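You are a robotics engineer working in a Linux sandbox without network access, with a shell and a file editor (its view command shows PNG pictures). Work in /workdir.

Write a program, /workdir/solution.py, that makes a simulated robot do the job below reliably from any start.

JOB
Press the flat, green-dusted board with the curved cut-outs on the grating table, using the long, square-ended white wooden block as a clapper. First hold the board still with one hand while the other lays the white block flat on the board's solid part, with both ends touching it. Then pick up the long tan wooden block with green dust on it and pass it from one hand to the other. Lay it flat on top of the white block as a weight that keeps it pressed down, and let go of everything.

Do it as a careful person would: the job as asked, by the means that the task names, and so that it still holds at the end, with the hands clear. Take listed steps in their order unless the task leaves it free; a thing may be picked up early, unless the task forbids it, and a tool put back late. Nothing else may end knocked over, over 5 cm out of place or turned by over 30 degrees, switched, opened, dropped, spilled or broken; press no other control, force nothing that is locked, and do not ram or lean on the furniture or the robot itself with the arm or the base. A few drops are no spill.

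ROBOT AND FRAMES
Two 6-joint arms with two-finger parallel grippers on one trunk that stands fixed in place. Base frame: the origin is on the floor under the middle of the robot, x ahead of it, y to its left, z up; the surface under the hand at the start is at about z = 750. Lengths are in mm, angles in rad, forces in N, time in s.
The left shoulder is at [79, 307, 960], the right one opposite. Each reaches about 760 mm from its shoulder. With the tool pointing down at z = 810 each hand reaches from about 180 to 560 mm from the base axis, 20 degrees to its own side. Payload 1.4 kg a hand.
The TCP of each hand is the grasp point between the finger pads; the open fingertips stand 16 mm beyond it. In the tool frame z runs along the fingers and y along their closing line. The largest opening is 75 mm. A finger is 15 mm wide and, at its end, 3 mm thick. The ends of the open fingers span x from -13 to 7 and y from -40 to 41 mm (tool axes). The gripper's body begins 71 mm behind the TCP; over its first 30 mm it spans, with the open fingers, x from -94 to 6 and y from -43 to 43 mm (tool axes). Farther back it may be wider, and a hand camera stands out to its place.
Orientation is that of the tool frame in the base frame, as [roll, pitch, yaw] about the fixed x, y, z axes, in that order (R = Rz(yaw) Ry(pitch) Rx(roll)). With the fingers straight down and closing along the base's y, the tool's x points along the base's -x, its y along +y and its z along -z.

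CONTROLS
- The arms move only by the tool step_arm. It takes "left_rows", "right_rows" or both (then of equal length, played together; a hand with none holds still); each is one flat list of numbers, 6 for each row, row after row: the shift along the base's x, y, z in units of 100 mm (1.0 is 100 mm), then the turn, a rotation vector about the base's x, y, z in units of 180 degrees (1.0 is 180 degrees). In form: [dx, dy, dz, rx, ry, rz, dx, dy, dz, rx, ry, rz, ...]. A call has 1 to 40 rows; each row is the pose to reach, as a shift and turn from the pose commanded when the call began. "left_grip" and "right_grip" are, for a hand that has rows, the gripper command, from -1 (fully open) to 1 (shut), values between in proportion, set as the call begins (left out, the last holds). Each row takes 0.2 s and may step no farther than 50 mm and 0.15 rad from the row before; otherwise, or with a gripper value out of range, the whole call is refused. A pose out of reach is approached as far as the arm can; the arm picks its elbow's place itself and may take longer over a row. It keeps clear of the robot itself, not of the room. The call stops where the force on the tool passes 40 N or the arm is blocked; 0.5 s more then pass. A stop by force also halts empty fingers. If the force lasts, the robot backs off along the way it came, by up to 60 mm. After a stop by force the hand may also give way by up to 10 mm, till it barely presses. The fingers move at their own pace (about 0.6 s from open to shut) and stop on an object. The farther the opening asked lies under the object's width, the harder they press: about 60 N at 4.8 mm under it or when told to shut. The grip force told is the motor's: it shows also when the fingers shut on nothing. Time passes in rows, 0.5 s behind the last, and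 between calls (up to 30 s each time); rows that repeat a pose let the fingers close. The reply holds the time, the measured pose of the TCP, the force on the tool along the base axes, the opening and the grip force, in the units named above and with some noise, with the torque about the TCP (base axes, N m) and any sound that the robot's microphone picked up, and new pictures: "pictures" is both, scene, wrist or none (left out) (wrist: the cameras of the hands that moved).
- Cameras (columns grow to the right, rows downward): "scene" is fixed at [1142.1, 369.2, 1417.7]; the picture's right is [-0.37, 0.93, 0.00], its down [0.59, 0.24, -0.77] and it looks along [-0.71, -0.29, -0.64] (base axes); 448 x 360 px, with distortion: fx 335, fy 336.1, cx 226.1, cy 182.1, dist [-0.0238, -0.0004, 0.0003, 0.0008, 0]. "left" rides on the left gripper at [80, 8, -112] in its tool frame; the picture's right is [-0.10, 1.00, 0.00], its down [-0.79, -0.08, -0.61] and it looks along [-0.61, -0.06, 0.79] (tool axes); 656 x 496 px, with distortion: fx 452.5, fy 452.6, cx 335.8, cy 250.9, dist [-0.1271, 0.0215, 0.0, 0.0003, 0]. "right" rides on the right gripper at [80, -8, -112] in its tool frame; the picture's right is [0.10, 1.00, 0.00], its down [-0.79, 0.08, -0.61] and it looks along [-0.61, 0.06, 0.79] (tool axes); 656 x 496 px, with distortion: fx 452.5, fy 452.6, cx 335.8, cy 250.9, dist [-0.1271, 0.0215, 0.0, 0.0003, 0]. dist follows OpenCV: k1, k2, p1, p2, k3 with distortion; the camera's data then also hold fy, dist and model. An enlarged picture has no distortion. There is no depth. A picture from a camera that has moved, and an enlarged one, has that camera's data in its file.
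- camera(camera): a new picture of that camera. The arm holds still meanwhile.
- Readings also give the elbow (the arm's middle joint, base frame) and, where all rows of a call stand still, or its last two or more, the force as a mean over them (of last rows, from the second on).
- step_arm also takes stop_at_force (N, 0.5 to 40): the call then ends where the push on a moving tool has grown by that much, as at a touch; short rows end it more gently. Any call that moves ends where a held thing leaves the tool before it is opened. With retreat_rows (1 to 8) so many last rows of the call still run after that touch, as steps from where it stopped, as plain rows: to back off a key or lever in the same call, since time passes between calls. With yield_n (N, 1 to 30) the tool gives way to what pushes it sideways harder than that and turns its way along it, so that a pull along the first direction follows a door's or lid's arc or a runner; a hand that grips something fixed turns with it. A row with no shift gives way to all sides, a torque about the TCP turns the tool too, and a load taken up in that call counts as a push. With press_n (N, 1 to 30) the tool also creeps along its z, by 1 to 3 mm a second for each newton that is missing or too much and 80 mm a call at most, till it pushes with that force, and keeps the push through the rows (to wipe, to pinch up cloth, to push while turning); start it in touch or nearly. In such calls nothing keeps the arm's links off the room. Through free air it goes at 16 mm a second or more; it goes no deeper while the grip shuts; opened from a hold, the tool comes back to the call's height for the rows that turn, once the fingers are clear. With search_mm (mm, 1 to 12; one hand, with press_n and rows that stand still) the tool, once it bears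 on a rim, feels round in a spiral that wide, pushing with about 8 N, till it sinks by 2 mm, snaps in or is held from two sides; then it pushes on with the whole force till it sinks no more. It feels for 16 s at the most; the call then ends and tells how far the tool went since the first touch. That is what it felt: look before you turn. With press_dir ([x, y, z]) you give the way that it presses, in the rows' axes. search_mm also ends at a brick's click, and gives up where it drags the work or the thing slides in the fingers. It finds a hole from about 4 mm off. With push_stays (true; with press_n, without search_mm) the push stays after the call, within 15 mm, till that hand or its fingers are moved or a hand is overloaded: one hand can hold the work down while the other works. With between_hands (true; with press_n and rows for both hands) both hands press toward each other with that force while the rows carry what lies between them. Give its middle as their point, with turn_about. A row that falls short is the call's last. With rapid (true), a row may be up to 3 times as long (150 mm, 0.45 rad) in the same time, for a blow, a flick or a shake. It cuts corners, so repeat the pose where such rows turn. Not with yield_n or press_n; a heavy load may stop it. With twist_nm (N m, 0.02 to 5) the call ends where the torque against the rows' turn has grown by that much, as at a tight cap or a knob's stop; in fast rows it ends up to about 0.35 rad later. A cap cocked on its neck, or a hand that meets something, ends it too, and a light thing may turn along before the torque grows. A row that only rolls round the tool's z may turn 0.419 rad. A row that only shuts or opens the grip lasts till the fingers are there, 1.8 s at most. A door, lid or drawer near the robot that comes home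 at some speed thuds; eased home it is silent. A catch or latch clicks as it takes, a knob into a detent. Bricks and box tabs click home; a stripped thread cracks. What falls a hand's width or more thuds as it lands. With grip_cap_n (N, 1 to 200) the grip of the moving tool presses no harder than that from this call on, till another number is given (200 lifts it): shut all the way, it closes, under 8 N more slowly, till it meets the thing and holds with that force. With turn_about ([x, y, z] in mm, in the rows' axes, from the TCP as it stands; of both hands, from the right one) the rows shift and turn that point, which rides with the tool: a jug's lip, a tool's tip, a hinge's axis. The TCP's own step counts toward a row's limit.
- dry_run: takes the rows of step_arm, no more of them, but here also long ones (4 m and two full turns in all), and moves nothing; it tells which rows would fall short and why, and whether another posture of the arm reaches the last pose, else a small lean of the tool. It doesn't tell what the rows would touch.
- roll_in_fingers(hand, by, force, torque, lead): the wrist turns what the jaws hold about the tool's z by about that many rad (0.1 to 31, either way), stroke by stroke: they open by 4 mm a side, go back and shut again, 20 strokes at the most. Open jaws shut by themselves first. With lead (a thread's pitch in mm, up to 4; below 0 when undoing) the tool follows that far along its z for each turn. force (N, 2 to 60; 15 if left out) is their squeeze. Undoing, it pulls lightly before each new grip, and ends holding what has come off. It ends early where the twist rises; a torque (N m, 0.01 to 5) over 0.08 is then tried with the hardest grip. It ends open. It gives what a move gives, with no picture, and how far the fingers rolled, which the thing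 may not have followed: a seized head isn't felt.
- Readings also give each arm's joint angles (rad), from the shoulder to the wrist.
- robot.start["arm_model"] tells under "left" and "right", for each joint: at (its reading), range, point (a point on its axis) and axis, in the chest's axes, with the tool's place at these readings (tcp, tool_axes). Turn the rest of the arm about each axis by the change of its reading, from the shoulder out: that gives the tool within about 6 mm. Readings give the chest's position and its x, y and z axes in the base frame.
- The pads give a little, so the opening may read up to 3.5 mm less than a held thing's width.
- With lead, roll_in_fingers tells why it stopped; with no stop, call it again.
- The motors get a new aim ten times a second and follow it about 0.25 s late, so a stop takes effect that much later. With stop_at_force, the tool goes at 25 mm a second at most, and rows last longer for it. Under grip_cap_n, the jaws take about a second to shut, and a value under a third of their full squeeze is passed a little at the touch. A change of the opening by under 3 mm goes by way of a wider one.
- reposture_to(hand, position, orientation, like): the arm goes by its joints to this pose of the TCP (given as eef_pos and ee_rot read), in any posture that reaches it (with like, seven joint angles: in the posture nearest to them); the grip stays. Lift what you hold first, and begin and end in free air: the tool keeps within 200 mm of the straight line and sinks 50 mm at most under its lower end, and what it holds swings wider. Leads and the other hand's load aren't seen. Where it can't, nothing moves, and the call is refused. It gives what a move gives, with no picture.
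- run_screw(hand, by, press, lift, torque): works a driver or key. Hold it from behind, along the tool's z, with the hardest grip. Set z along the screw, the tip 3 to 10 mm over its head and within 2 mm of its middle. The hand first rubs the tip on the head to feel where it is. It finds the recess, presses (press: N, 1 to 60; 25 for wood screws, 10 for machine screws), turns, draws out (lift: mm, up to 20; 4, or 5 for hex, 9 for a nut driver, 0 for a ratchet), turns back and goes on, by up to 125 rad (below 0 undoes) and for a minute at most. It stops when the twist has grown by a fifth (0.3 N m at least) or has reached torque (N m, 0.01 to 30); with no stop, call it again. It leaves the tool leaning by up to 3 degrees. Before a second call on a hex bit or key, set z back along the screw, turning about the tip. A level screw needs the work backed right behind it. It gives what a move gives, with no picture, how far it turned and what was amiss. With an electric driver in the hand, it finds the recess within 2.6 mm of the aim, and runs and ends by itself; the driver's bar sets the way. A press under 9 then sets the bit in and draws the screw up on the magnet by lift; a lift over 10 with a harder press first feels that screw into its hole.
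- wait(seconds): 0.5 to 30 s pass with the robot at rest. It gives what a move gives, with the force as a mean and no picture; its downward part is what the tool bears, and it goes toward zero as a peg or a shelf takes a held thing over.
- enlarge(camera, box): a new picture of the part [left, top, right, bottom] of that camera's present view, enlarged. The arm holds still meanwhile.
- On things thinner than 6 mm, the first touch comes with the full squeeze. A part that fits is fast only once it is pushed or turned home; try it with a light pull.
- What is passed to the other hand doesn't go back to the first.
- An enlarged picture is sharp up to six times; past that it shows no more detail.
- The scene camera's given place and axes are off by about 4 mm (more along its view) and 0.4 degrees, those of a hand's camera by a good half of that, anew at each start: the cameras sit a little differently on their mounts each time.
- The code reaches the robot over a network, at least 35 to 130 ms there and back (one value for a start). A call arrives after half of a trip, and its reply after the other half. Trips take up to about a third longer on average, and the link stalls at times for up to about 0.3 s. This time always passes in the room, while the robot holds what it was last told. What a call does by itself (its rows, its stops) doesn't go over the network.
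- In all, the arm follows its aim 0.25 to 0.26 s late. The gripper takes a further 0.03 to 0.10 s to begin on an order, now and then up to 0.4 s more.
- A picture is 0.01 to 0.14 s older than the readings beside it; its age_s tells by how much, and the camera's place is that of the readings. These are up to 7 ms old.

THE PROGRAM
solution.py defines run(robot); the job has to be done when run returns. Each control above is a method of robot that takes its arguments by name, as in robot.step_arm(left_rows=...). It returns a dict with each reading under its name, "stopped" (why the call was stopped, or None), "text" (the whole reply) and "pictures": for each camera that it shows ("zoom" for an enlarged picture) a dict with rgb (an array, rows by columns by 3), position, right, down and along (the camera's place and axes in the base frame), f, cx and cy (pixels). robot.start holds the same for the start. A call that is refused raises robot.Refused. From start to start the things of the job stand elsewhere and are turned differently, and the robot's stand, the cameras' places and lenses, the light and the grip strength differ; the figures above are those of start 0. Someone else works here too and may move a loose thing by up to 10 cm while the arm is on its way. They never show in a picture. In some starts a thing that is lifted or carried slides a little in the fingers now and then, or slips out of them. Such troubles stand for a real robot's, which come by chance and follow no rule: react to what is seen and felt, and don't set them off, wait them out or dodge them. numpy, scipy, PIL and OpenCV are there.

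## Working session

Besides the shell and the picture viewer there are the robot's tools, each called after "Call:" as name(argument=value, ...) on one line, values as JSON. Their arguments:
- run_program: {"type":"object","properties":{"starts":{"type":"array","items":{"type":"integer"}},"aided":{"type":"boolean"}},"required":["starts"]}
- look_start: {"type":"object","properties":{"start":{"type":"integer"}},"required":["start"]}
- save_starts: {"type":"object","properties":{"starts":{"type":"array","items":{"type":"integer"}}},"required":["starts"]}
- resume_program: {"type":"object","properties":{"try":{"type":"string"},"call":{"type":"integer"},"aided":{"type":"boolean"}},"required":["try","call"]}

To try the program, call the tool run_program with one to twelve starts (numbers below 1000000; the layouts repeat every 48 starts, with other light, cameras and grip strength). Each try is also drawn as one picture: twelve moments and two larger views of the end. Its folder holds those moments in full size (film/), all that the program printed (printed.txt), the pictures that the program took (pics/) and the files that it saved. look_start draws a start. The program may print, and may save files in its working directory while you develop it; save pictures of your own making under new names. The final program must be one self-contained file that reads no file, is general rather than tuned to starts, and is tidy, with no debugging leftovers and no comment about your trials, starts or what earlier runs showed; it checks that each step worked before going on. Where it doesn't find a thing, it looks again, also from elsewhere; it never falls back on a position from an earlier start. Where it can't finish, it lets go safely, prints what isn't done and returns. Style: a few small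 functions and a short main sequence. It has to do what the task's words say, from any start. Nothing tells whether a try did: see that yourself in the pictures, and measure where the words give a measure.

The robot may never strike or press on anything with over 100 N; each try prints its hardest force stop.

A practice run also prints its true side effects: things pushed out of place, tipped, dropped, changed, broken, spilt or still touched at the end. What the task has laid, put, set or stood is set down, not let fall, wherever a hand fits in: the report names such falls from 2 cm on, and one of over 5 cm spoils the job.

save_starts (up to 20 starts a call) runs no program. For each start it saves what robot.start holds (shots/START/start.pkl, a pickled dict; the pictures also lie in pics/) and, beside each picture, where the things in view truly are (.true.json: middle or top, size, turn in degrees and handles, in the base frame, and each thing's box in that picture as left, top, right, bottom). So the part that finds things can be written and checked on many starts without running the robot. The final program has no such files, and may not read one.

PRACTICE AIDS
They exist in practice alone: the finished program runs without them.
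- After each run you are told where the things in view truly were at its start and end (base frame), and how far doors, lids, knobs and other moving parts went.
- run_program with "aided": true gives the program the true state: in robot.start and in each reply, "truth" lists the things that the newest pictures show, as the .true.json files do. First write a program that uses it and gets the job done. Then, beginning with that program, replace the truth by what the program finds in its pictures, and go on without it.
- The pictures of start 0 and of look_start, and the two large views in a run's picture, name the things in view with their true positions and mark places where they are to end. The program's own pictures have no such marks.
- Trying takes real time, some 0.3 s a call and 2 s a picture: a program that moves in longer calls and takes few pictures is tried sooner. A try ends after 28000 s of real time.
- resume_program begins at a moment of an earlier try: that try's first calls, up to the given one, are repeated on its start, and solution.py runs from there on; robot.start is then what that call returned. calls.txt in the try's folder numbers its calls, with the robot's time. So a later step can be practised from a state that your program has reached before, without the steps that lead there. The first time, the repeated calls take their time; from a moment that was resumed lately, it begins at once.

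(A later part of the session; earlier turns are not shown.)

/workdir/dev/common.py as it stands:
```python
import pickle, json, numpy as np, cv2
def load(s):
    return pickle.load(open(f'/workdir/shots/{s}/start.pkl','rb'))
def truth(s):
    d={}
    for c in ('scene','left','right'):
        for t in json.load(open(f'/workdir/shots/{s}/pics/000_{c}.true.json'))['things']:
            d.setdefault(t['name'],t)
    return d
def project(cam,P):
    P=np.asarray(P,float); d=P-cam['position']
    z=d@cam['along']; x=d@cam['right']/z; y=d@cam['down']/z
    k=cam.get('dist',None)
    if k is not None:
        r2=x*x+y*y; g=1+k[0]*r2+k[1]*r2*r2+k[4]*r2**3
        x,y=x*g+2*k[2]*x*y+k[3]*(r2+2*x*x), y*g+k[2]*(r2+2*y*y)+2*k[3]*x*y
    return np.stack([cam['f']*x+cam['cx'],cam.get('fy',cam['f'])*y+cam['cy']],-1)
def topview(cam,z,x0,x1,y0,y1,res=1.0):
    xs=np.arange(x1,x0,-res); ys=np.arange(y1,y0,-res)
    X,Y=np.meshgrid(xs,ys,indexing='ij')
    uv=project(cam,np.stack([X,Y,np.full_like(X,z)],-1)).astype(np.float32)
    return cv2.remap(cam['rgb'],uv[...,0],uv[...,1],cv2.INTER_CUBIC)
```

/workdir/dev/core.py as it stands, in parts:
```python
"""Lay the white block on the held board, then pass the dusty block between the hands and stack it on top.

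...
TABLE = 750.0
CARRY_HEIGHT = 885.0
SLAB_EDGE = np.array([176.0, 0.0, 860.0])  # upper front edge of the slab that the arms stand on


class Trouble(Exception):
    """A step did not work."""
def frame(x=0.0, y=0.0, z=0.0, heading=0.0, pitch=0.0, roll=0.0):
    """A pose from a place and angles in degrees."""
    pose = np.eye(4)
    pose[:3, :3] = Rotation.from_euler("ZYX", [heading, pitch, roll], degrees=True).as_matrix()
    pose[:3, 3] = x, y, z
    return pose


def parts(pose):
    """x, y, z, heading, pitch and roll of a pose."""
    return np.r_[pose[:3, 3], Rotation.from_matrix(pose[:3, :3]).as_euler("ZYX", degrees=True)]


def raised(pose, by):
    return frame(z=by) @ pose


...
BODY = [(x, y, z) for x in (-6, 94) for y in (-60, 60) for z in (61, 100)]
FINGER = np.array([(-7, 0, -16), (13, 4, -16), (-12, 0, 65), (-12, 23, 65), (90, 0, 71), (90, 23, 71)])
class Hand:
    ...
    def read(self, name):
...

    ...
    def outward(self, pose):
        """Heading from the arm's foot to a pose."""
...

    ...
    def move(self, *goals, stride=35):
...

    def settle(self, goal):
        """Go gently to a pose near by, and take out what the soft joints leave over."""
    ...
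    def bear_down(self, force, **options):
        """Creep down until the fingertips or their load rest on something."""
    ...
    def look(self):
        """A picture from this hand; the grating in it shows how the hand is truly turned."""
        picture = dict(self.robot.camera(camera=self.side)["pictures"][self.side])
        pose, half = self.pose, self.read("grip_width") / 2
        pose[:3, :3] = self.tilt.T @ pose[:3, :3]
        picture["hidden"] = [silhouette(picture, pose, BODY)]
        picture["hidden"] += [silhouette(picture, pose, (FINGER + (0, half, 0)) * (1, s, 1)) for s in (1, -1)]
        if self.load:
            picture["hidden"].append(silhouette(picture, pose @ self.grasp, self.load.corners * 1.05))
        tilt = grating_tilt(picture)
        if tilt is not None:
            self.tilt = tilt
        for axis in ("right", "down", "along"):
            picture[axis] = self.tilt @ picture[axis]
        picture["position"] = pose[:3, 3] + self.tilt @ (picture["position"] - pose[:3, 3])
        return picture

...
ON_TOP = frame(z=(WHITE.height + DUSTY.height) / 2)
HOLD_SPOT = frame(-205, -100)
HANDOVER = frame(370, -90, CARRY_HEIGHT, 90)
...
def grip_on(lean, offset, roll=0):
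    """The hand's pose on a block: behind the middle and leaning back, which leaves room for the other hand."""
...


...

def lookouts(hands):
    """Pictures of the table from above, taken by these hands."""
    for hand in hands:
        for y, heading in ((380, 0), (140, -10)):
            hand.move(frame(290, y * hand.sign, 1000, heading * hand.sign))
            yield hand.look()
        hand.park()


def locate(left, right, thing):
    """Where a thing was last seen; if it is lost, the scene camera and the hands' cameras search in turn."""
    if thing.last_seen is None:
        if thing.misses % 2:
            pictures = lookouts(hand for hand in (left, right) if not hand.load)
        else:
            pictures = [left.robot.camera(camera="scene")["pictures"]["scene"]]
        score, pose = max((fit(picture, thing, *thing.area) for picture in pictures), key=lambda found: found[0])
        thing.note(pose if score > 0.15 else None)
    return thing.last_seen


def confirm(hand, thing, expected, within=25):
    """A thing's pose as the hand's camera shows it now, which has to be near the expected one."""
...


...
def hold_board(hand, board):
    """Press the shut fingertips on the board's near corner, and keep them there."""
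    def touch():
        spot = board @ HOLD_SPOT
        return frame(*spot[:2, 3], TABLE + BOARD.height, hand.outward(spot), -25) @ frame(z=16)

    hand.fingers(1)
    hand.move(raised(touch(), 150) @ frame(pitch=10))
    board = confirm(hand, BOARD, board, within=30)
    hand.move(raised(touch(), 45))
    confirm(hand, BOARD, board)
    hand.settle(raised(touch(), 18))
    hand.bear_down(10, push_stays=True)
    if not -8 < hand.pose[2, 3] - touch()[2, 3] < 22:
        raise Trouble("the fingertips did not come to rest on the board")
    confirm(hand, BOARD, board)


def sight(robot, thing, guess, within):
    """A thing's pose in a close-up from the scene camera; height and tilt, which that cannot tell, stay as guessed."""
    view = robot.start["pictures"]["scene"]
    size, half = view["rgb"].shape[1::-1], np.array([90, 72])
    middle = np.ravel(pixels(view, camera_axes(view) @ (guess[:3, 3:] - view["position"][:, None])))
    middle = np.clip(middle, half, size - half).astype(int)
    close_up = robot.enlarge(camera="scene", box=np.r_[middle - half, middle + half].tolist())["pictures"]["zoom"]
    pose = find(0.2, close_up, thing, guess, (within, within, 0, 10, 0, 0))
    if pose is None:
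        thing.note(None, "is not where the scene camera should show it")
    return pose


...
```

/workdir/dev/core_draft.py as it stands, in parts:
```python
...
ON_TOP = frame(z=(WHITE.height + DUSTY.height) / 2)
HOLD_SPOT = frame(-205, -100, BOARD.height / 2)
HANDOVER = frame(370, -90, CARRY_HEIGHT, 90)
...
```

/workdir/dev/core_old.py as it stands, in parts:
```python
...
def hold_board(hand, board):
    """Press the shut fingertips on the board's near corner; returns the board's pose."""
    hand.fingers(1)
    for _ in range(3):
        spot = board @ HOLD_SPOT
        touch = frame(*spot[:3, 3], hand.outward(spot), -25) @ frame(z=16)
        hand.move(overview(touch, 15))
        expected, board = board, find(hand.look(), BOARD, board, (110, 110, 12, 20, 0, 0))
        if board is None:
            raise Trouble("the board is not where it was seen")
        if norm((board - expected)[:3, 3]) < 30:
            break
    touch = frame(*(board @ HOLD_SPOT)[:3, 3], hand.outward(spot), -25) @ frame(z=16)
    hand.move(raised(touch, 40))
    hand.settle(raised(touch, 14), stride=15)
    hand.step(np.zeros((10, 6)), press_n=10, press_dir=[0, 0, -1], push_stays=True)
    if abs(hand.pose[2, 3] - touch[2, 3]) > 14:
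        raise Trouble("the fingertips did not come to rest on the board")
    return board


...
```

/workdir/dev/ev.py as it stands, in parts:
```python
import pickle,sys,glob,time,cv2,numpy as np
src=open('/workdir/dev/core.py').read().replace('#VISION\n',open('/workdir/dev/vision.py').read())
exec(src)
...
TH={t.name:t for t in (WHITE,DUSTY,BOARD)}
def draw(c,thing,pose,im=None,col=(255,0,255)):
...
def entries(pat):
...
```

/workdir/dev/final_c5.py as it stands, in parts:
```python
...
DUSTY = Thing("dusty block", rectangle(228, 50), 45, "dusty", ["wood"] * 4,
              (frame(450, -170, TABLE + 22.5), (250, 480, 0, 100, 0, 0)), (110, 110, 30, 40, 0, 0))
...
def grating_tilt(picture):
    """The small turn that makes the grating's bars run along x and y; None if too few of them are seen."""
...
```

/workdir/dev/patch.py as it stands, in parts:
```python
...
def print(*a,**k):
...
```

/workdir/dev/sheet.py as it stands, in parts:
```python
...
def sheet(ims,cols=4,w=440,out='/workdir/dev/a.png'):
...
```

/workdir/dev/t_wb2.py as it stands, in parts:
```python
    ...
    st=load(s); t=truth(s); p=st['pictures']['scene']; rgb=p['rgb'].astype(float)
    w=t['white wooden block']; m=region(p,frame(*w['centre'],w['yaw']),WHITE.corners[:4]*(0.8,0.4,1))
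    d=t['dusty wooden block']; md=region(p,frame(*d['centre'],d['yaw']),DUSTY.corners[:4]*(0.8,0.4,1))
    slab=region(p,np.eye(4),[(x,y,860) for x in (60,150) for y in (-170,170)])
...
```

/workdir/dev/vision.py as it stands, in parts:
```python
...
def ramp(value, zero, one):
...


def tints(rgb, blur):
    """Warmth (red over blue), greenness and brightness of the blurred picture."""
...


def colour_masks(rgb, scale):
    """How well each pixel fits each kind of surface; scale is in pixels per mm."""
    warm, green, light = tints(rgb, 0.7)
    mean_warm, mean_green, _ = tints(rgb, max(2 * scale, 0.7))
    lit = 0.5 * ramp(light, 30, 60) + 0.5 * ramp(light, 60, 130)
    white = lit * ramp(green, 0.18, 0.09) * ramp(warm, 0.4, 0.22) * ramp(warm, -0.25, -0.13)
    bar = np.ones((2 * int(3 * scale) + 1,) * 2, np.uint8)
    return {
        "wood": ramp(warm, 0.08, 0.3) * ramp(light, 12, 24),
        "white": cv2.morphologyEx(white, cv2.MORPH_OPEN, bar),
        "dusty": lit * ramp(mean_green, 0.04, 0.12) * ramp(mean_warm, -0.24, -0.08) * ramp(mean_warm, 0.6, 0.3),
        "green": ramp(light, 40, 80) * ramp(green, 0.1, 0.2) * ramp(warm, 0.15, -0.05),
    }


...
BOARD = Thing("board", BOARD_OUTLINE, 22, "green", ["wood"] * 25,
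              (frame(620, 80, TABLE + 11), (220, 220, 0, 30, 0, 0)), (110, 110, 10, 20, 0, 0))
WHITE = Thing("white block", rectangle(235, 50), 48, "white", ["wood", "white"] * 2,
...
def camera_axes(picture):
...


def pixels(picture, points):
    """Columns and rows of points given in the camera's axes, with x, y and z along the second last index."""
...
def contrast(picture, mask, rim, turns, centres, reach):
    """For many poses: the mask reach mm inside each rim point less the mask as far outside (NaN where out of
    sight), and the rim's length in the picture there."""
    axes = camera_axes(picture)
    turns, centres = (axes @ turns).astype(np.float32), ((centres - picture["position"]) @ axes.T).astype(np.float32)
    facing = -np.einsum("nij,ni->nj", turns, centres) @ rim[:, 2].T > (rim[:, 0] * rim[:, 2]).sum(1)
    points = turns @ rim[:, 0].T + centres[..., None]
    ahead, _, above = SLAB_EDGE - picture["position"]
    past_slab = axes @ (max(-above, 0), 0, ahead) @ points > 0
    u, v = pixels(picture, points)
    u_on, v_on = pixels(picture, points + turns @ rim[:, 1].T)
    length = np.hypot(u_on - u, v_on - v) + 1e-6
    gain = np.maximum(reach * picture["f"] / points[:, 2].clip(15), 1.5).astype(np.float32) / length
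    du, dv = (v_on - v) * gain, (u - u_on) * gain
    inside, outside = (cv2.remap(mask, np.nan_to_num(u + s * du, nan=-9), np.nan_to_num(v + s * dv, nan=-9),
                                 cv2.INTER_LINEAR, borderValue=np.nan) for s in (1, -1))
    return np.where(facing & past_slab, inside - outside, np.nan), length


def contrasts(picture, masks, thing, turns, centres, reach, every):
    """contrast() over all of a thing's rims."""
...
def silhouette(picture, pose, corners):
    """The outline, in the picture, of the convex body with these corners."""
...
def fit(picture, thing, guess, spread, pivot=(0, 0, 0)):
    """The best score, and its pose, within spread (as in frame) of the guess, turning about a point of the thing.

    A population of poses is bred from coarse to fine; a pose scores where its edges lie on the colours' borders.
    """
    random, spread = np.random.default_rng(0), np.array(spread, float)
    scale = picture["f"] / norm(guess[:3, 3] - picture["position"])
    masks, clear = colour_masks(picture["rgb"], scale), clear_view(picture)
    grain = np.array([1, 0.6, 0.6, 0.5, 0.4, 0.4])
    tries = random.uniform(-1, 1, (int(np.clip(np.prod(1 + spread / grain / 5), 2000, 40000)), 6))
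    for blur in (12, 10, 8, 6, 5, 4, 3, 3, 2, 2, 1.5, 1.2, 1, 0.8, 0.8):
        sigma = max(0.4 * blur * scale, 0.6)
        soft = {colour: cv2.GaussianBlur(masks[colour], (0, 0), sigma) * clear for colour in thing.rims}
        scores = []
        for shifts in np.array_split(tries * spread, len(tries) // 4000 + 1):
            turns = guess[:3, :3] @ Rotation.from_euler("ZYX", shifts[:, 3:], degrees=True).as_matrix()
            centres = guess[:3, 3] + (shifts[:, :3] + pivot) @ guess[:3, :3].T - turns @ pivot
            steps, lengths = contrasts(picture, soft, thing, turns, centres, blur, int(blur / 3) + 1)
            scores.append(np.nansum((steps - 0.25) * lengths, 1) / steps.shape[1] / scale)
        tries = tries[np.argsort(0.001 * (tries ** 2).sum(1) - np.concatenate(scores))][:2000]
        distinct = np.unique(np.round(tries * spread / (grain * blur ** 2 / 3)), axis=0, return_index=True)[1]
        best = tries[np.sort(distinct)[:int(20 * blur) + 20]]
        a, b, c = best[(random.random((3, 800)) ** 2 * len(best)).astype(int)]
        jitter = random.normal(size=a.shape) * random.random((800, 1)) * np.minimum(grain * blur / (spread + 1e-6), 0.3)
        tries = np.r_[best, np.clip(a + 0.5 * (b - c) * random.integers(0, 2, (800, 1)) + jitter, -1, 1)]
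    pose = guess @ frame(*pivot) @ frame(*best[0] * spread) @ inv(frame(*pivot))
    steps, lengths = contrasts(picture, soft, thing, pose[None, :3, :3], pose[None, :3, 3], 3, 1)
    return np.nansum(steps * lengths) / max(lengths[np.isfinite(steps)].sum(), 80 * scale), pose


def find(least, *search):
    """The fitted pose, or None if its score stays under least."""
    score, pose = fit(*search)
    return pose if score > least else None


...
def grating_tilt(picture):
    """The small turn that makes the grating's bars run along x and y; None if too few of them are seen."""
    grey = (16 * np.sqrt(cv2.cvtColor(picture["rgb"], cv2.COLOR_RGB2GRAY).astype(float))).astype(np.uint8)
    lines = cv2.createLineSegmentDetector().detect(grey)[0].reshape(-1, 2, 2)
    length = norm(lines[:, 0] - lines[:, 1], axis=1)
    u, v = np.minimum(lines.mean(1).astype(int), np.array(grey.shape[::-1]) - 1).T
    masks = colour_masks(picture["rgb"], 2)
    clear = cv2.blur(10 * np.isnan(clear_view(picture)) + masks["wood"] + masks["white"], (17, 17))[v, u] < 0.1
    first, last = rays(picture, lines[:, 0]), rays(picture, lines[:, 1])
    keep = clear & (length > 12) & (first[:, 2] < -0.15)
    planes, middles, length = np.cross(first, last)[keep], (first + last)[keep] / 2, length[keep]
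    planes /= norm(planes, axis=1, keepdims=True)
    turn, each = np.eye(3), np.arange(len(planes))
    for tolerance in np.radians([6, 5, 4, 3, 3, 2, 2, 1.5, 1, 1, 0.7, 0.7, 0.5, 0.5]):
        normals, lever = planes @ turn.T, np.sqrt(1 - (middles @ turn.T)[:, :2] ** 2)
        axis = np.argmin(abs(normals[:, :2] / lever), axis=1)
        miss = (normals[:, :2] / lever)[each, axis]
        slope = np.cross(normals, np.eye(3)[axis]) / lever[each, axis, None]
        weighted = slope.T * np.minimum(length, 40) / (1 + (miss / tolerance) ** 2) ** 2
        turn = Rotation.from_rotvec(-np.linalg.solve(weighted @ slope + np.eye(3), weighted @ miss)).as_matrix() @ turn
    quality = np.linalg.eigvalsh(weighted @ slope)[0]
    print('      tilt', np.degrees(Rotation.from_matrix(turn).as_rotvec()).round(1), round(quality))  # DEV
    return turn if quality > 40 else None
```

```bash
cd /workdir/dev; cp core.py core_c6.py; cp vision.py vision_c6.py; python3 - <<'E'
def sub(s,a,b):
    assert s.count(a)==1,(a,s.count(a)); return s.replace(a,b)
v=open('vision.py').read()
v=sub(v,'''def colour_masks(rgb, scale):
    """How well each pixel fits each kind of surface; scale is in pixels per mm."""
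    warm, green, light = tints(rgb, 0.7)
    mean_warm, mean_green, _ = tints(rgb, max(2 * scale, 0.7))
''','''def colour_cast(picture, outlines):
    """The warmth that a camera lends to the robot's own grey parts, which lie within these outlines."""
    inside = cv2.fillPoly(np.zeros(picture["rgb"].shape[:2], np.uint8), outlines, 1) > 0
    return float(np.median(tints(picture["rgb"], 2)[0][inside])) if inside.any() else 0.0


def colour_masks(picture, scale):
    """How well each pixel fits each kind of surface; scale is in pixels per mm."""
    warm, green, light = tints(picture["rgb"], 0.7)
    mean_warm, mean_green, _ = tints(picture["rgb"], max(2 * scale, 0.7))
    warm, mean_warm = np.array([warm, mean_warm]) - picture["cast"] * ramp(light, 260, 210)
''')
v=sub(v,'colour_masks(picture["rgb"], scale)','colour_masks(picture, scale)')
v=sub(v,'colour_masks(picture["rgb"], 2)','colour_masks(picture, 2)')
v=sub(v,'''        weighted = slope.T * np.minimum(length, 40) / (1 + (miss / tolerance) ** 2) ** 2
''','''        weights = np.minimum(length, 40) / (1 + (miss / tolerance) ** 2) ** 2
        weighted = slope.T * weights
''')
v=sub(v,'''    quality = np.linalg.eigvalsh(weighted @ slope)[0]
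    print('      tilt', np.degrees(Rotation.from_matrix(turn).as_rotvec()).round(1), round(quality))  # DEV
    return turn if quality > 40 else None
''','''    print('      tilt', np.degrees(Rotation.from_matrix(turn).as_rotvec()).round(1), round(weights.sum()))  # DEV
    return turn if weights.sum() > 1000 and np.linalg.eigvalsh(weighted @ slope)[0] > 40 else None
''')
v=sub(v,'(110, 110, 10, 20, 0, 0))','(110, 110, 30, 20, 0, 0))')
open('vision.py','w').write(v)
c=open('core.py').read()
c=sub(c,'''SLAB_EDGE = np.array([176.0, 0.0, 860.0])  # upper front edge of the slab that the arms stand on
''','''SLAB = np.array([(x, y, 860) for x in (176, 40) for y in (-240, 240)])  # the grey top between the arms' feet
''')
c=sub(c,'''        picture["hidden"] = [silhouette(picture, pose, BODY)]
        picture["hidden"] += [silhouette(picture, pose, (FINGER + (0, half, 0)) * (1, s, 1)) for s in (1, -1)]
''','''        fingers = [silhouette(picture, pose, (FINGER + (0, half, 0)) * (1, s, 1)) for s in (1, -1)]
        picture.update(cast=colour_cast(picture, fingers), hidden=[silhouette(picture, pose, BODY), *fingers])
''')
c=sub(c,'''def lookouts(hands):''','''def scene_picture(robot, around=None):
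    """A new picture from the scene camera, or a close-up around a pose."""
    view = robot.start["pictures"]["scene"]
    if around is None:
        picture = robot.camera(camera="scene")["pictures"]["scene"]
    else:
        size, half = view["rgb"].shape[1::-1], np.array([90, 72])
        middle = np.ravel(pixels(view, camera_axes(view) @ (around[:3, 3:] - view["position"][:, None])))
        middle = np.clip(middle, half, size - half).astype(int)
        picture = robot.enlarge(camera="scene", box=np.r_[middle - half, middle + half].tolist())["pictures"]["zoom"]
    return dict(picture, cast=colour_cast(view, [silhouette(view, frame(), SLAB)]))


def lookouts(hands):''')
c=sub(c,'[left.robot.camera(camera="scene")["pictures"]["scene"]]','[scene_picture(left.robot)]')
c=sub(c,'''    view = robot.start["pictures"]["scene"]
    size, half = view["rgb"].shape[1::-1], np.array([90, 72])
    middle = np.ravel(pixels(view, camera_axes(view) @ (guess[:3, 3:] - view["position"][:, None])))
    middle = np.clip(middle, half, size - half).astype(int)
    close_up = robot.enlarge(camera="scene", box=np.r_[middle - half, middle + half].tolist())["pictures"]["zoom"]
    pose = find(0.2, close_up, thing,''','''    pose = find(0.2, scene_picture(robot, guess), thing,''')
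c=sub(c,'HOLD_SPOT = frame(-205, -100)','HOLD_SPOT = frame(-205, -100, BOARD.height / 2)')
c=sub(c,'frame(*spot[:2, 3], TABLE + BOARD.height, hand.outward(spot), -25)','frame(*spot[:3, 3], hand.outward(spot), -25)')
c=sub(c,'''    board = confirm(hand, BOARD, board, within=30)
    hand.move(raised(touch(), 45))
    confirm(hand, BOARD, board)
    hand.settle(raised(touch(), 18))
    hand.bear_down(10, push_stays=True)
    if not -8 < hand.pose[2, 3] - touch()[2, 3] < 22:
        raise Trouble("the fingertips did not come to rest on the board")
    confirm(hand, BOARD, board)
''','''    board = confirm(hand, BOARD, board, within=40)
    hand.move(raised(touch(), 55))
    board = confirm(hand, BOARD, board, within=50)
    hand.settle(raised(touch(), 20))
    hand.bear_down(10, push_stays=True)
    board = confirm(hand, BOARD, board, within=50)
    print('      off board', (hand.pose - touch())[:3, 3].round())  # DEV
    if np.any(abs(hand.pose - touch())[:3, 3] > (30, 30, 12)):
        raise Trouble("the fingertips did not come to rest on the board")
''')
open('core.py','w').write(c)
v=sub(open('vision.py').read(),'SLAB_EDGE - picture','SLAB[0] - picture'); open('vision.py','w').write(v)
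E
cat > t_re.py <<'E'
import os; os.environ['OMP_NUM_THREADS']=os.environ['OPENBLAS_NUM_THREADS']='1'
from ev import *
from common import load
from multiprocessing import Pool
cv2.setNumThreads(1)
def recast(e,view):
    p=dict(e['picture'])
    if 'hidden' in p:
        side=list(e['reply']['pictures'])[0]; q=e['reply']['pictures'][side]
        A=camera_axes(q); s=1 if side=='left' else -1
        M=np.array([[-0.1*s,1,0],[-0.79,-0.08*s,-0.61],[-0.61,-0.06*s,0.79]]); U,_,V=np.linalg.svd(M); Rt=A.T@(U@V)
        pose=np.eye(4); pose[:3,:3]=Rt@np.diag([-1,1,-1]); pose[:3,3]=q['position']-Rt@(80,8*s,-112)
        half=37.5 if len(p['hidden'])==3 and 'hold' not in e['tag'] else 0 if 'hold_b' in e['tag'] else 25
        fingers=[silhouette(q,pose,(FINGER+(0,half,0))*(1,k,1)) for k in (1,-1)]
        p['cast']=colour_cast(p,fingers); p['hidden']=[silhouette(q,pose,BODY)]+p['hidden'][1:]
    else: p['cast']=colour_cast(view,[silhouette(view,frame(),SLAB)])
    return p
def err(pose,t):
    p=parts(pose); return np.r_[p[:3]-t['centre'],(p[3]-t['yaw']+90)%180-90,np.hypot(*p[4:])-t['tilt']]
def one(run):
    out=[]; E=list(entries(run)); view=[e for e in E if 'scene' in e['reply']['pictures']][0]['picture']
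    for e in E[:75]:
        if e['truth'] is None or e['thing']=='board' and 'hold' not in e['tag']: continue
        p=recast(e,view); sc,pose=fit(p,TH[e['thing']],e['guess'],e['spread'],e['pivot'])
        out.append((run,e['n'],e['tag'],e['thing'][:5],'hidden' in p,p['cast'],e['score'],sc,err(e['got'],e['truth']),err(pose,e['truth'])))
    return out
if __name__=='__main__':
    runs=[r.split('/')[-2] for r in sorted(glob.glob('/workdir/runs/02[68]*/log.pkl'))]+['023_start29','022_start13']
    R=sum(Pool(2).map(one,runs,1),[]); pickle.dump(R,open('re.pkl','wb'))
E
time python3 t_re.py; cat > t_re2.py <<'E'
import pickle,numpy as np
R=pickle.load(open('re.pkl','rb')); G={}
f=lambda v:'['+' '.join('%4.0f'%x for x in v)+']'
for r in R: G.setdefault((r[2].split('/')[-1],r[3],r[4]),[]).append(r)
for k,l in sorted(G.items()):
    a=np.array([r[6:8] for r in l]); print(k,len(l),'old',np.percentile(a[:,0],[0,10,50]).round(2),'new',np.percentile(a[:,1],[0,10,50]).round(2))
for r in R:
    if abs(r[8]-r[9]).max()>5: print(r[0],r[1],r[2][-22:],r[3],'cast %.2f %.2f>%.2f'%r[5:8],f(r[8]),f(r[9]))
E
python3 t_re2.py
```

```text
Still running in the background as job /tmp/bash_jobs.1000/5cfcba2fe99b (pid 8032).
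```

```bash
cat /tmp/bash_jobs.1000/5cfcba2fe99b/stdout | cut -c1-170 | head -90; tail -5 /tmp/bash_jobs.1000/5cfcba2fe99b/stderr
```

```text
('check_load', 'dusty', True) 136 old [0.08 0.19 0.64] new [0.23 0.3  0.66]
('check_load', 'white', True) 118 old [0.66 0.81 0.87] new [0.64 0.82 0.88]
('confirm', 'board', True) 56 old [0.25 0.39 0.58] new [0.36 0.42 0.59]
('confirm', 'dusty', True) 82 old [0.35 0.51 0.82] new [0.5  0.75 0.82]
('confirm', 'white', True) 62 old [0.51 0.85 0.97] new [0.52 0.94 0.98]
('lies_right', 'dusty', False) 28 old [0.39 0.44 0.55] new [0.39 0.44 0.54]
('lies_right', 'white', False) 35 old [0.31 0.41 0.52] new [0.32 0.42 0.52]
('locate', 'dusty', False) 22 old [0.47 0.53 0.62] new [0.47 0.57 0.61]
('locate', 'dusty', True) 12 old [0.49 0.51 0.66] new [0.52 0.53 0.67]
('locate', 'white', False) 17 old [0.38 0.42 0.46] new [0.37 0.42 0.46]
('pass_over', 'dusty', True) 38 old [-0.01  0.03  0.74] new [-0.    0.    0.75]
('pass_over', 'white', True) 22 old [0.83 0.86 0.89] new [0.83 0.86 0.89]
('survey', 'white', False) 13 old [0.48 0.51 0.58] new [0.49 0.51 0.58]
('take_aim', 'dusty', False) 26 old [0.42 0.45 0.5 ] new [0.44 0.45 0.5 ]
('take_aim', 'white', False) 30 old [0.31 0.39 0.5 ] new [0.32 0.39 0.51]
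026_start23 123 set_down/check_load dusty cast 0.01 0.72>0.75 [   5    6   -1    3    3] [   6    2   -6    1    1]
026_start39 20 pick/confirm white cast 0.02 1.00>1.00 [   4   -1   -2   -0    0] [  14   -1   -2   -0    0]
026_start39 22 pick/confirm white cast 0.02 0.93>0.78 [ -13   -0   -2   -0    0] [  22   -0   -2   -0    0]
026_start42 53 hold_board/confirm board cast 0.00 0.69>0.70 [ -12    0    7   -2    0] [  -6   -1    5   -2    0]
026_start43 46 pick/confirm white cast 0.00 0.93>0.99 [ -15    2   -2   -0    0] [ -26    0   -2   -0    0]
028_start107 28 hold_board/confirm board cast -0.02 0.70>0.75 [  -5   -5    3   -2    0] [  -1   -0   -0   -0    0]
028_start107 97 pick/confirm dusty cast 0.04 0.87>0.84 [  -3    2    2    0    0] [ -14    2    0    0    0]
028_start107 99 pick/confirm dusty cast 0.04 0.84>0.84 [ -40    3    1    0    0] [  -8    2    0    0    0]
028_start107 181 pick/confirm dusty cast 0.04 0.82>0.71 [ -48    3    1    0    0] [ -19    2    1    0    0]
028_start107 274 pick/confirm dusty cast 0.04 0.87>0.86 [  -4    2    2    0    0] [ -14    2    1    0    0]
028_start107 356 pick/confirm dusty cast 0.04 0.88>0.87 [  -7    2    2    0    0] [  -1    2    1    0    0]
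028_start107 359 pick/confirm dusty cast 0.04 0.82>0.71 [ -47    3    1    0    0] [   4    1    1    0    0]
028_start107 454 pick/confirm dusty cast 0.04 0.83>0.84 [ -37    2    0    0    0] [ -26    2    0    0    0]
028_start107 534 pick/confirm dusty cast 0.03 0.89>0.86 [  -5    1    2    0    0] [ -16    2    1    0    0]
028_start107 536 pick/confirm dusty cast 0.04 0.83>0.75 [ -46    3    1    0    0] [  -1    1    1    0    0]
028_start107 629 pick/confirm dusty cast 0.04 0.87>0.85 [  -2    2    2    0    0] [   6    2    1    0    0]
028_start107 631 pick/confirm dusty cast 0.04 0.83>0.84 [ -36    3    0    0    0] [  -5    2    0    0    0]
028_start110 123 /check_hold/check_load dusty cast -0.22 0.23>0.73 [ -24   -4  -42    3   24] [   0    1    3   -0   -1]
028_start110 141 pick/confirm dusty cast -0.22 0.51>0.79 [ -20  -10    4   -0    0] [  -0    1    4    0    0]
028_start110 151 /check_hold/check_load dusty cast -0.21 0.47>0.65 [  -4   -7   27   -2   22] [   1    1    3   -1   -1]
028_start110 154 /check_hold/check_load dusty cast -0.21 0.45>0.50 [  -1   -4   91   -2    5] [  -2    1   78   -2   -6]
028_start110 156 /check_hold/check_load dusty cast -0.22 0.36>0.44 [  -3   19   91   -0  -20] [  -1   19   80    0  -25]
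028_start110 158 pass_over dusty cast 0.05 -0.00>-0.00 [ -28   -6  101    5   -8] [ -24  -17  101    5   -8]
028_start110 164 /check_hold/check_load dusty cast -0.21 0.30>0.42 [  -3   16   94   -0  -14] [  -2   21   74   -0  -30]
028_start110 166 /check_hold/check_load dusty cast -0.21 0.27>0.36 [  -4   19   87   -0  -18] [  -3   20   66   -0  -34]
028_start110 174 /check_hold/check_load dusty cast -0.21 0.29>0.41 [  -5   18   87   -0  -15] [  -2   20   68   -1  -27]
028_start110 176 /check_hold/check_load dusty cast -0.21 0.28>0.39 [  -5   14   88   -0  -11] [  -3   22   65   -1  -30]
028_start110 178 pass_over dusty cast 0.05 0.02>-0.00 [ -29  -16   97    6    1] [ -29  -26   93    8    1]
028_start110 184 /check_hold/check_load dusty cast -0.21 0.25>0.35 [  -5   15   87    0  -11] [  -3   24   70   -0  -26]
028_start110 186 /check_hold/check_load dusty cast -0.21 0.25>0.34 [  -5   15   84    1  -11] [  -4   23   66    1  -28]
028_start110 194 /check_hold/check_load dusty cast -0.21 0.24>0.24 [  -5   15   87    1   -9] [  -2   23   64    1  -27]
028_start110 196 /check_hold/check_load dusty cast -0.21 0.23>0.23 [  -5   14   90    0   -8] [  -3   23   77    0  -20]
028_start110 198 pass_over dusty cast 0.05 0.00>0.00 [ -30  -26   94    9    4] [ -30  -15   97    8    4]
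028_start110 204 /check_hold/check_load dusty cast -0.21 0.22>0.24 [  -5   19   83    1  -11] [  -4   24   69    2  -22]
028_start110 206 /check_hold/check_load dusty cast -0.21 0.20>0.29 [  -6   18   84    2   -9] [  -5   20   61    2  -24]
028_start110 208 pass_over dusty cast 0.04 0.24>0.13 [ -27   14   99   10   -5] [ -25    0   91   10   -5]
028_start110 214 /check_hold/check_load dusty cast -0.21 0.18>0.31 [  -6   18   83    1  -10] [  -5   21   54    1  -29]
028_start110 216 /check_hold/check_load dusty cast -0.21 0.17>0.30 [  -6   19   82    1  -11] [  -4   23   55    0  -27]
028_start110 218 pass_over dusty cast 0.05 0.17>0.00 [ -27    3   91    9   -6] [ -31  -14   91    8    2]
028_start110 224 /check_hold/check_load dusty cast -0.21 0.11>0.28 [  -6   19   80    1  -11] [  -5   24   57    1  -27]
028_start110 226 /check_hold/check_load dusty cast -0.21 0.10>0.27 [  -3   10   65    2   -5] [  -4   23   55    1  -25]
028_start110 228 pass_over dusty cast 0.04 0.24>0.12 [ -25   -4   87    9   -5] [ -24   -9   86    9   -6]
028_start110 234 /check_hold/check_load dusty cast -0.21 0.09>0.27 [  -6   21   76    2   -9] [  -4   23   51    1  -27]
028_start110 236 /check_hold/check_load dusty cast -0.21 0.10>0.27 [  -5   17   83    2   -4] [  -4   23   52    1  -27]
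028_start110 244 /check_hold/check_load dusty cast -0.21 0.10>0.25 [  -6   23   75    1  -12] [  -5   23   56    1  -25]
028_start110 246 /check_hold/check_load dusty cast -0.21 0.10>0.28 [  -4   13   71    2   -6] [  -4   24   56    1  -26]
028_start110 254 /check_hold/check_load dusty cast -0.21 0.10>0.30 [  -5   25   67    1  -16] [  -3   20   51    0  -26]
028_start110 256 /check_hold/check_load dusty cast -0.21 0.09>0.31 [  -6   16   78    1   -6] [  -4   21   53    0  -27]
028_start110 264 /check_hold/check_load dusty cast -0.21 0.09>0.30 [  -5   22   72    1  -11] [  -3   21   50   -0  -27]
028_start110 266 /check_hold/check_load dusty cast -0.21 0.08>0.25 [  -6   22   71    1  -11] [  -4   22   47    0  -25]
028_start110 274 /check_hold/check_load dusty cast -0.21 0.08>0.28 [  -7   18   73    1  -12] [  -5   22   56    1  -24]
028_start110 276 /check_hold/check_load dusty cast -0.21 0.09>0.32 [  -6   18   72    1  -13] [  -3   23   57    1  -24]
028_start111 25 hold_board/confirm board cast -0.08 0.25>0.37 [  66   12   -1   -2    0] [  31   24   -3   -1    0]
028_start111 59 hold_board/confirm board cast -0.08 0.36>0.37 [  26   13    1   -0    0] [  52    2    1   -3    0]
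028_start111 77 hold_board/confirm board cast -0.08 0.35>0.36 [  39   33   -9   -1    0] [  38   28   -3   -1    0]
023_start29 74 set_down/check_load white cast -0.01 0.82>0.82 [  -5    5   24    2   12] [  -3    4    7    2    3]
022_start13 99 s_over/take/check_load dusty cast -0.06 0.82>0.64 [   2   -4  -15    0    3] [   1    1    5    0    5]
022_start13 103 check_load dusty cast -0.05 0.55>0.64 [  -1   -3   -5   -1    1] [   2   -1    6    1    5]
022_start13 112 wn/take_aim/check_load dusty cast -0.06 0.65>1.00 [   6    1   -9    1   -1] [   7    2  -17    1    2]

real	9m42.295s
user	17m53.941s
sys	0m31.767s
```

```bash
cd /workdir/dev; python3 - <<'E'
def sub(s,a,b):
    assert s.count(a)==1,(a,s.count(a)); return s.replace(a,b)
v=open('vision.py').read()
v=sub(v,'''    pose = guess @ frame(*pivot) @ frame(*best[0] * spread) @ inv(frame(*pivot))
    steps, lengths = contrasts(picture, soft, thing, pose[None, :3, :3], pose[None, :3, 3], 3, 1)
    return np.nansum(steps * lengths) / max(lengths[np.isfinite(steps)].sum(), 80 * scale), pose
''','''    shift = best[0] * spread
    poses = np.array([guess @ frame(*pivot) @ frame(x, *shift[1:]) @ inv(frame(*pivot)) for x in (shift[0], 0)])
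    steps, lengths = contrasts(picture, soft, thing, poses[:, :3, :3], poses[:, :3, 3], 3, 1)
    scores = np.nansum(steps * lengths, 1) / np.maximum(np.nansum(0 * steps + lengths, 1), 80 * scale)
    if DBG is not None: DBG.append((scores, poses))  # DEV
    return scores[0], poses[int(scores[1] > scores[0] - 0.02)]
''')
v=sub(v,'''def find(least''','''DBG = None  # DEV
def find(least''')
v=sub(v,'''lie on the colours' borders.
''','''lie on the colours' borders.
    The guess's place along x is kept unless it scores clearly worse, as both ends of a block may be out of sight.
''')
open('vision.py','w').write(v)
E
cat > t_al.py <<'E'
from t_re import *
import ev
def one(run):
    out=[]; E=list(entries(run)); view=[e for e in E if 'scene' in e['reply']['pictures']][0]['picture']
    for e in E[:60]:
        if e['truth'] is None or e['tag']!='pick/confirm': continue
        if abs(e['picture']['along'][2])<0.62 and e['n']%3: continue
        ev.DBG=[]; p=recast(e,view); fit(p,TH[e['thing']],e['guess'],e['spread'],e['pivot']); sc,poses=ev.DBG[0]
        al=[(q[:3,3]-e['truth']['centre'])@q[:3,0] for q in poses]
        out.append((run,e['n'],e['thing'][:5],*sc,*al))
    return out
runs=[r.split('/')[-2] for r in sorted(glob.glob('/workdir/runs/02[68]*/log.pkl'))]
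R=sum(Pool(2).map(one,runs,1),[])
for r in sorted(R,key=lambda r:r[3]-r[4]):
    if abs(r[5]-r[6])>5: print('%s %d %s fit %.2f  diff %.3f | along err fit %.0f guess %.0f'%(*r[:4],r[3]-r[4],*r[5:]))
E
time python3 t_al.py
```

```text
028_start107 181 dusty fit 0.71  diff -0.006 | along err fit -19 guess -5
028_start107 534 dusty fit 0.86  diff -0.003 | along err fit -16 guess -5
028_start107 97 dusty fit 0.84  diff -0.003 | along err fit -14 guess -6
026_start39 20 white fit 1.00  diff -0.000 | along err fit 14 guess 8
026_start43 46 white fit 0.99  diff 0.000 | along err fit -25 guess 6
026_start39 22 white fit 0.78  diff 0.000 | along err fit 22 guess 4
028_start107 629 dusty fit 0.85  diff 0.003 | along err fit 6 guess -7
028_start107 359 dusty fit 0.71  diff 0.007 | along err fit 4 guess -7
028_start107 99 dusty fit 0.84  diff 0.008 | along err fit -8 guess -3
028_start107 454 dusty fit 0.84  diff 0.008 | along err fit -26 guess -3
028_start107 276 dusty fit 0.85  diff 0.008 | along err fit -33 guess -4
026_start45 114 dusty fit 0.89  diff 0.027 | along err fit 6 guess 0
026_start43 120 dusty fit 0.78  diff 0.041 | along err fit -1 guess -8
028_start110 20 white fit 0.89  diff 0.042 | along err fit 3 guess -29
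028_start107 354 dusty fit 0.87  diff 0.059 | along err fit -3 guess 2
026_start47 12 white fit 0.97  diff 0.064 | along err fit 11 guess 1
026_start23 81 dusty fit 0.79  diff 0.083 | along err fit -6 guess 2
028_start107 532 dusty fit 0.87  diff 0.093 | along err fit -5 guess 2
028_start107 177 dusty fit 0.87  diff 0.096 | along err fit -4 guess 4
028_start110 18 white fit 0.99  diff 0.123 | along err fit 2 guess -7
026_start38 18 white fit 0.98  diff 0.184 | along err fit 1 guess -17
026_start41 18 white fit 0.96  diff 0.235 | along err fit -3 guess -11
028_start110 141 dusty fit 0.79  diff 0.287 | along err fit 0 guess -7
028_start110 143 dusty fit 0.80  diff 0.324 | along err fit 0 guess -22
026_start38 89 dusty fit 0.77  diff 0.369 | along err fit 2 guess -28
026_start38 87 dusty fit 0.83  diff 0.370 | along err fit -4 guess -10
028_start110 36 white fit 0.98  diff 0.384 | along err fit 2 guess -43
026_start41 20 white fit 0.98  diff 0.574 | along err fit -1 guess -16
real	1m28.009s
user	2m30.492s
sys	0m8.100s
```

```bash
cd /workdir/dev; python3 - <<'E'
from ev import *
from common import truth
D=np.array([[*truth(s)[n]['centre'][:2],(truth(s)[n]['yaw']+90)%180-90] for s in range(48) for n in ('white wooden block','dusty wooden block')]).reshape(48,2,3)
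for k,n in enumerate(('white','dusty')):
    o=np.argsort(D[:,k,0]); print(n,[(int(s),*D[s,k].round().astype(int).tolist()) for s in list(o[:7])+list(o[-4:])])
seen=set()
for r in sorted(glob.glob('/workdir/runs/*/log.pkl')):
    run=r.split('/')[-2]; s=int(run.split('start')[1]); first={}; 
    try: E=list(entries(run))
    except Exception: continue
    held=set()
    for e in E:
        t=e.get('truth'); th=e['thing']
        if 'check_load' in e['tag']: held.add(th)
        if not t or th in held or th=='board' or (s,th) in seen: continue
        first.setdefault(th,t); 
        if 'pick' in e['tag']: first[th+'l']=t
    for th in ('white block','dusty block'):
        if th+'l' in first:
            a,b=first[th],first[th+'l']
            if norm(np.subtract(a['centre'],b['centre']))>15: seen.add((s,th)); print(s,th[:5],a['centre'][:2],'->',b['centre'][:2],a['yaw'],b['yaw'])
E
```

```text
white [(34, 244, -109, -78), (31, 265, -298, -73), (9, 283, -178, 46), (14, 288, -70, 0), (39, 296, -120, 0), (0, 298, -207, -11), (1, 298, -194, -13), (19, 470, -67, 2), (40, 486, -214, -18), (7, 491, -173, -4), (46, 499, -190, -4)]
dusty [(22, 242, -423, 53), (3, 269, -438, 75), (11, 289, -269, -2), (38, 295, -349, -52), (42, 298, -309, -78), (10, 317, -374, -25), (17, 317, -391, 37), (8, 531, -338, 1), (41, 531, -325, -9), (18, 556, -345, -50), (13, 571, -314, 85)]
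13 white [367.0, -23.0] -> [325.0, -68.0] 89.0 91.0
4 white [385.0, -240.0] -> [349.0, -246.0] 179.0 179.0
7 white [491.0, -173.0] -> [550.0, -159.0] 176.0 176.0
24 white [360.0, -71.0] -> [346.0, 8.0] 86.0 86.0
31 white [265.0, -298.0] -> [318.0, -333.0] -73.0 -73.0
36 white [310.0, -45.0] -> [333.0, -113.0] -97.0 -97.0
3 white [360.0, -259.0] -> [435.0, -273.0] 0.0 -1.0
10 white [346.0, -203.0] -> [435.0, -243.0] -168.0 -167.0
14 white [288.0, -70.0] -> [379.0, -77.0] 180.0 178.0
17 white [325.0, -177.0] -> [391.0, -232.0] -9.0 -10.0
9 white [283.0, -178.0] -> [368.0, -196.0] -134.0 -134.0
11 dusty [289.0, -269.0] -> [379.0, -276.0] 178.0 178.0
20 dusty [332.0, -449.0] -> [385.0, -431.0] 17.0 17.0
23 white [369.0, -182.0] -> [366.0, -254.0] 175.0 175.0
27 white [374.0, -120.0] -> [345.0, -184.0] 180.0 176.0
23 dusty [363.0, -414.0] -> [355.0, -348.0] 134.0 160.0
28 dusty [334.0, -223.0] -> [427.0, -209.0] 51.0 50.0
29 dusty [495.0, -318.0] -> [477.0, -325.0] 46.0 46.0
32 white [383.0, -208.0] -> [365.0, -217.0] -177.0 -179.0
33 white [455.0, -159.0] -> [373.0, -183.0] -173.0 -173.0
37 white [413.0, -145.0] -> [392.0, -156.0] 15.0 15.0
38 dusty [295.0, -349.0] -> [357.0, -346.0] 128.0 128.0
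41 white [380.0, -220.0] -> [393.0, -247.0] 180.0 179.0
45 white [395.0, -231.0] -> [309.0, -245.0] -133.0 -133.0
110 white [288.0, -70.0] -> [365.0, -125.0] 180.0 179.0
```

```bash
cd /workdir/dev; cat > t_110.py <<'E'
from t_tilt import *
import json,os
from PIL import Image
ims=[]
for fn in sorted(glob.glob('/workdir/runs/027_start110/pics/*_left.png')):
    n=int(os.path.basename(fn)[:3])
    if not 125<n<156: continue
    q={k:np.array(v) if isinstance(v,list) else v for k,v in json.load(open(fn[:-3]+'json')).items()}; q['rgb']=np.array(Image.open(fn).convert('RGB'))
    A=camera_axes(q); M=np.array([[-0.1,1,0],[-0.79,-0.08,-0.61],[-0.61,-0.06,0.79]]); U,_,V=np.linalg.svd(M); Rt=A.T@(U@V)
    pose=np.eye(4); pose[:3,:3]=Rt@np.diag([-1,1,-1]); pose[:3,3]=q['position']-Rt@(80,8,-112)
    q['cast']=0; q['hidden']=[silhouette(q,pose,BODY)]+[silhouette(q,pose,(FINGER+(0,25,0))*(1,k,1)) for k in (1,-1)]
    print(n,'hand',f(parts(pose)),end=' '); t=grating_tilt(q)
    if n>140:
        q['hidden']=q['hidden'][:1]
        for g in (frame(70,0,-4)@frame(),):
            pass
        best=max((fit(q,DUSTY,pose@inv(grip_on(l,o)),(25,5,25,2,20,2),(inv(pose@inv(grip_on(l,o)))@pose)[:3,3]) for l in (20,45,70) for o in (50,90)),key=lambda x:x[0])
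        print('     score %.2f block'%best[0],f(parts(best[1])),'grip',f(parts(inv(best[1])@pose))); ims.append((str(n),draw(q,DUSTY,best[1])))
    else: ims.append((str(n),q['rgb']))
sheet(ims,4,420)
E
sed -i 's/colour_masks(picture\["rgb"\], 2)/colour_masks(dict(picture,cast=picture.get("cast",0)), 2)/' t_tilt.py; python3 t_110.py; sed -n 126,156p ../runs/027_start110/calls.txt | tr '\n' ';'; grep -v "^ " ../runs/027_start110/printed.txt | head
```

```text
131 hand [377.5  58.9 891.9 -88.8 -47.5  -2.9]       tilt [0.8 0.8 0.6] 3069
133 hand [373.1  54.4 823.5 -87.1 -60.6  -6.0]       tilt [ 0.1  0.9 -0. ] 588
143 hand [366.8  -2.9 878.2 -95.1 -39.6  -3.0]       tilt [1.4 0.6 0.6] 2903
     score 0.83 block [355.6 -98.0 850.4 -97.0   2.0  -2.1] grip [-96.7  -1.3  24.4   0.1 -41.7  -0.2]
148 hand [343.0 215.6 928.1 -11.6  -7.7 -10.8]       tilt [-1.   0.5 -0.1] 2388
     score 0.79 block [407.3 189.6 856.1 -19.2  32.3 -11.8] grip [-96.9  -1.5  24.1  -0.1 -40.6  -0.7]
150 hand [394.8 314.8 895.8  -1.7 -37.8   8.7]       tilt [0.  0.2 0.9] 2814
     score 0.78 block [489.0 326.8 859.0   5.0   7.6   7.1] grip [-98.9  -0.8  24.3  -0.2 -45.7  -0.3]
153 hand [367.7 277.2 882.1  -2.5 -41.4  -0.7]       tilt [-0.5  0.8  0.1] 2786
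     score 0.78 block [463.3 273.2 849.1  -2.8   5.1  -0.6] grip [-98.2  -1.1  24.3  -0.3 -46.5   0.1]
126 226.2 s camera;127 227.9 s enlarge;128 230.2 s step_arm;129 232.9 s step_arm;130 235.5 s step_arm;131 238.2 s step_arm;132 240.8 s step_arm;133 243.6 s step_arm;134 243.7 s camera;135 245.3 s enlarge;136 248.0 s step_arm;137 249.0 s step_arm;138 249.2 s camera;139 251.7 s step_arm;140 252.7 s step_arm;141 255.4 s step_arm;142 258.0 s step_arm;143 260.6 s step_arm;144 260.8 s camera;145 262.2 s enlarge;146 264.7 s step_arm;147 265.8 s step_arm;148 265.9 s camera;149 268.6 s step_arm;150 269.6 s step_arm;151 272.2 s step_arm;152 274.9 s step_arm;153 277.5 s step_arm;154 277.7 s camera;155 279.1 s enlarge;156 281.6 s step_arm;Trouble: the left hand does not see the dusty block in the right hand.
Trouble: the dusty block does not come to rest in its place.
Trouble: the white block is not where the scene camera should show it.
Trouble: the white block is not where the scene camera should show it.
Trouble: the white block is not to be seen.
Trouble: the white block is not where the scene camera should show it.
Trouble: the white block is not to be seen.
Trouble: the white block is not to be seen.
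Trouble: the white block is not to be seen.
Trouble: the white block is not where the scene camera should show it.
```

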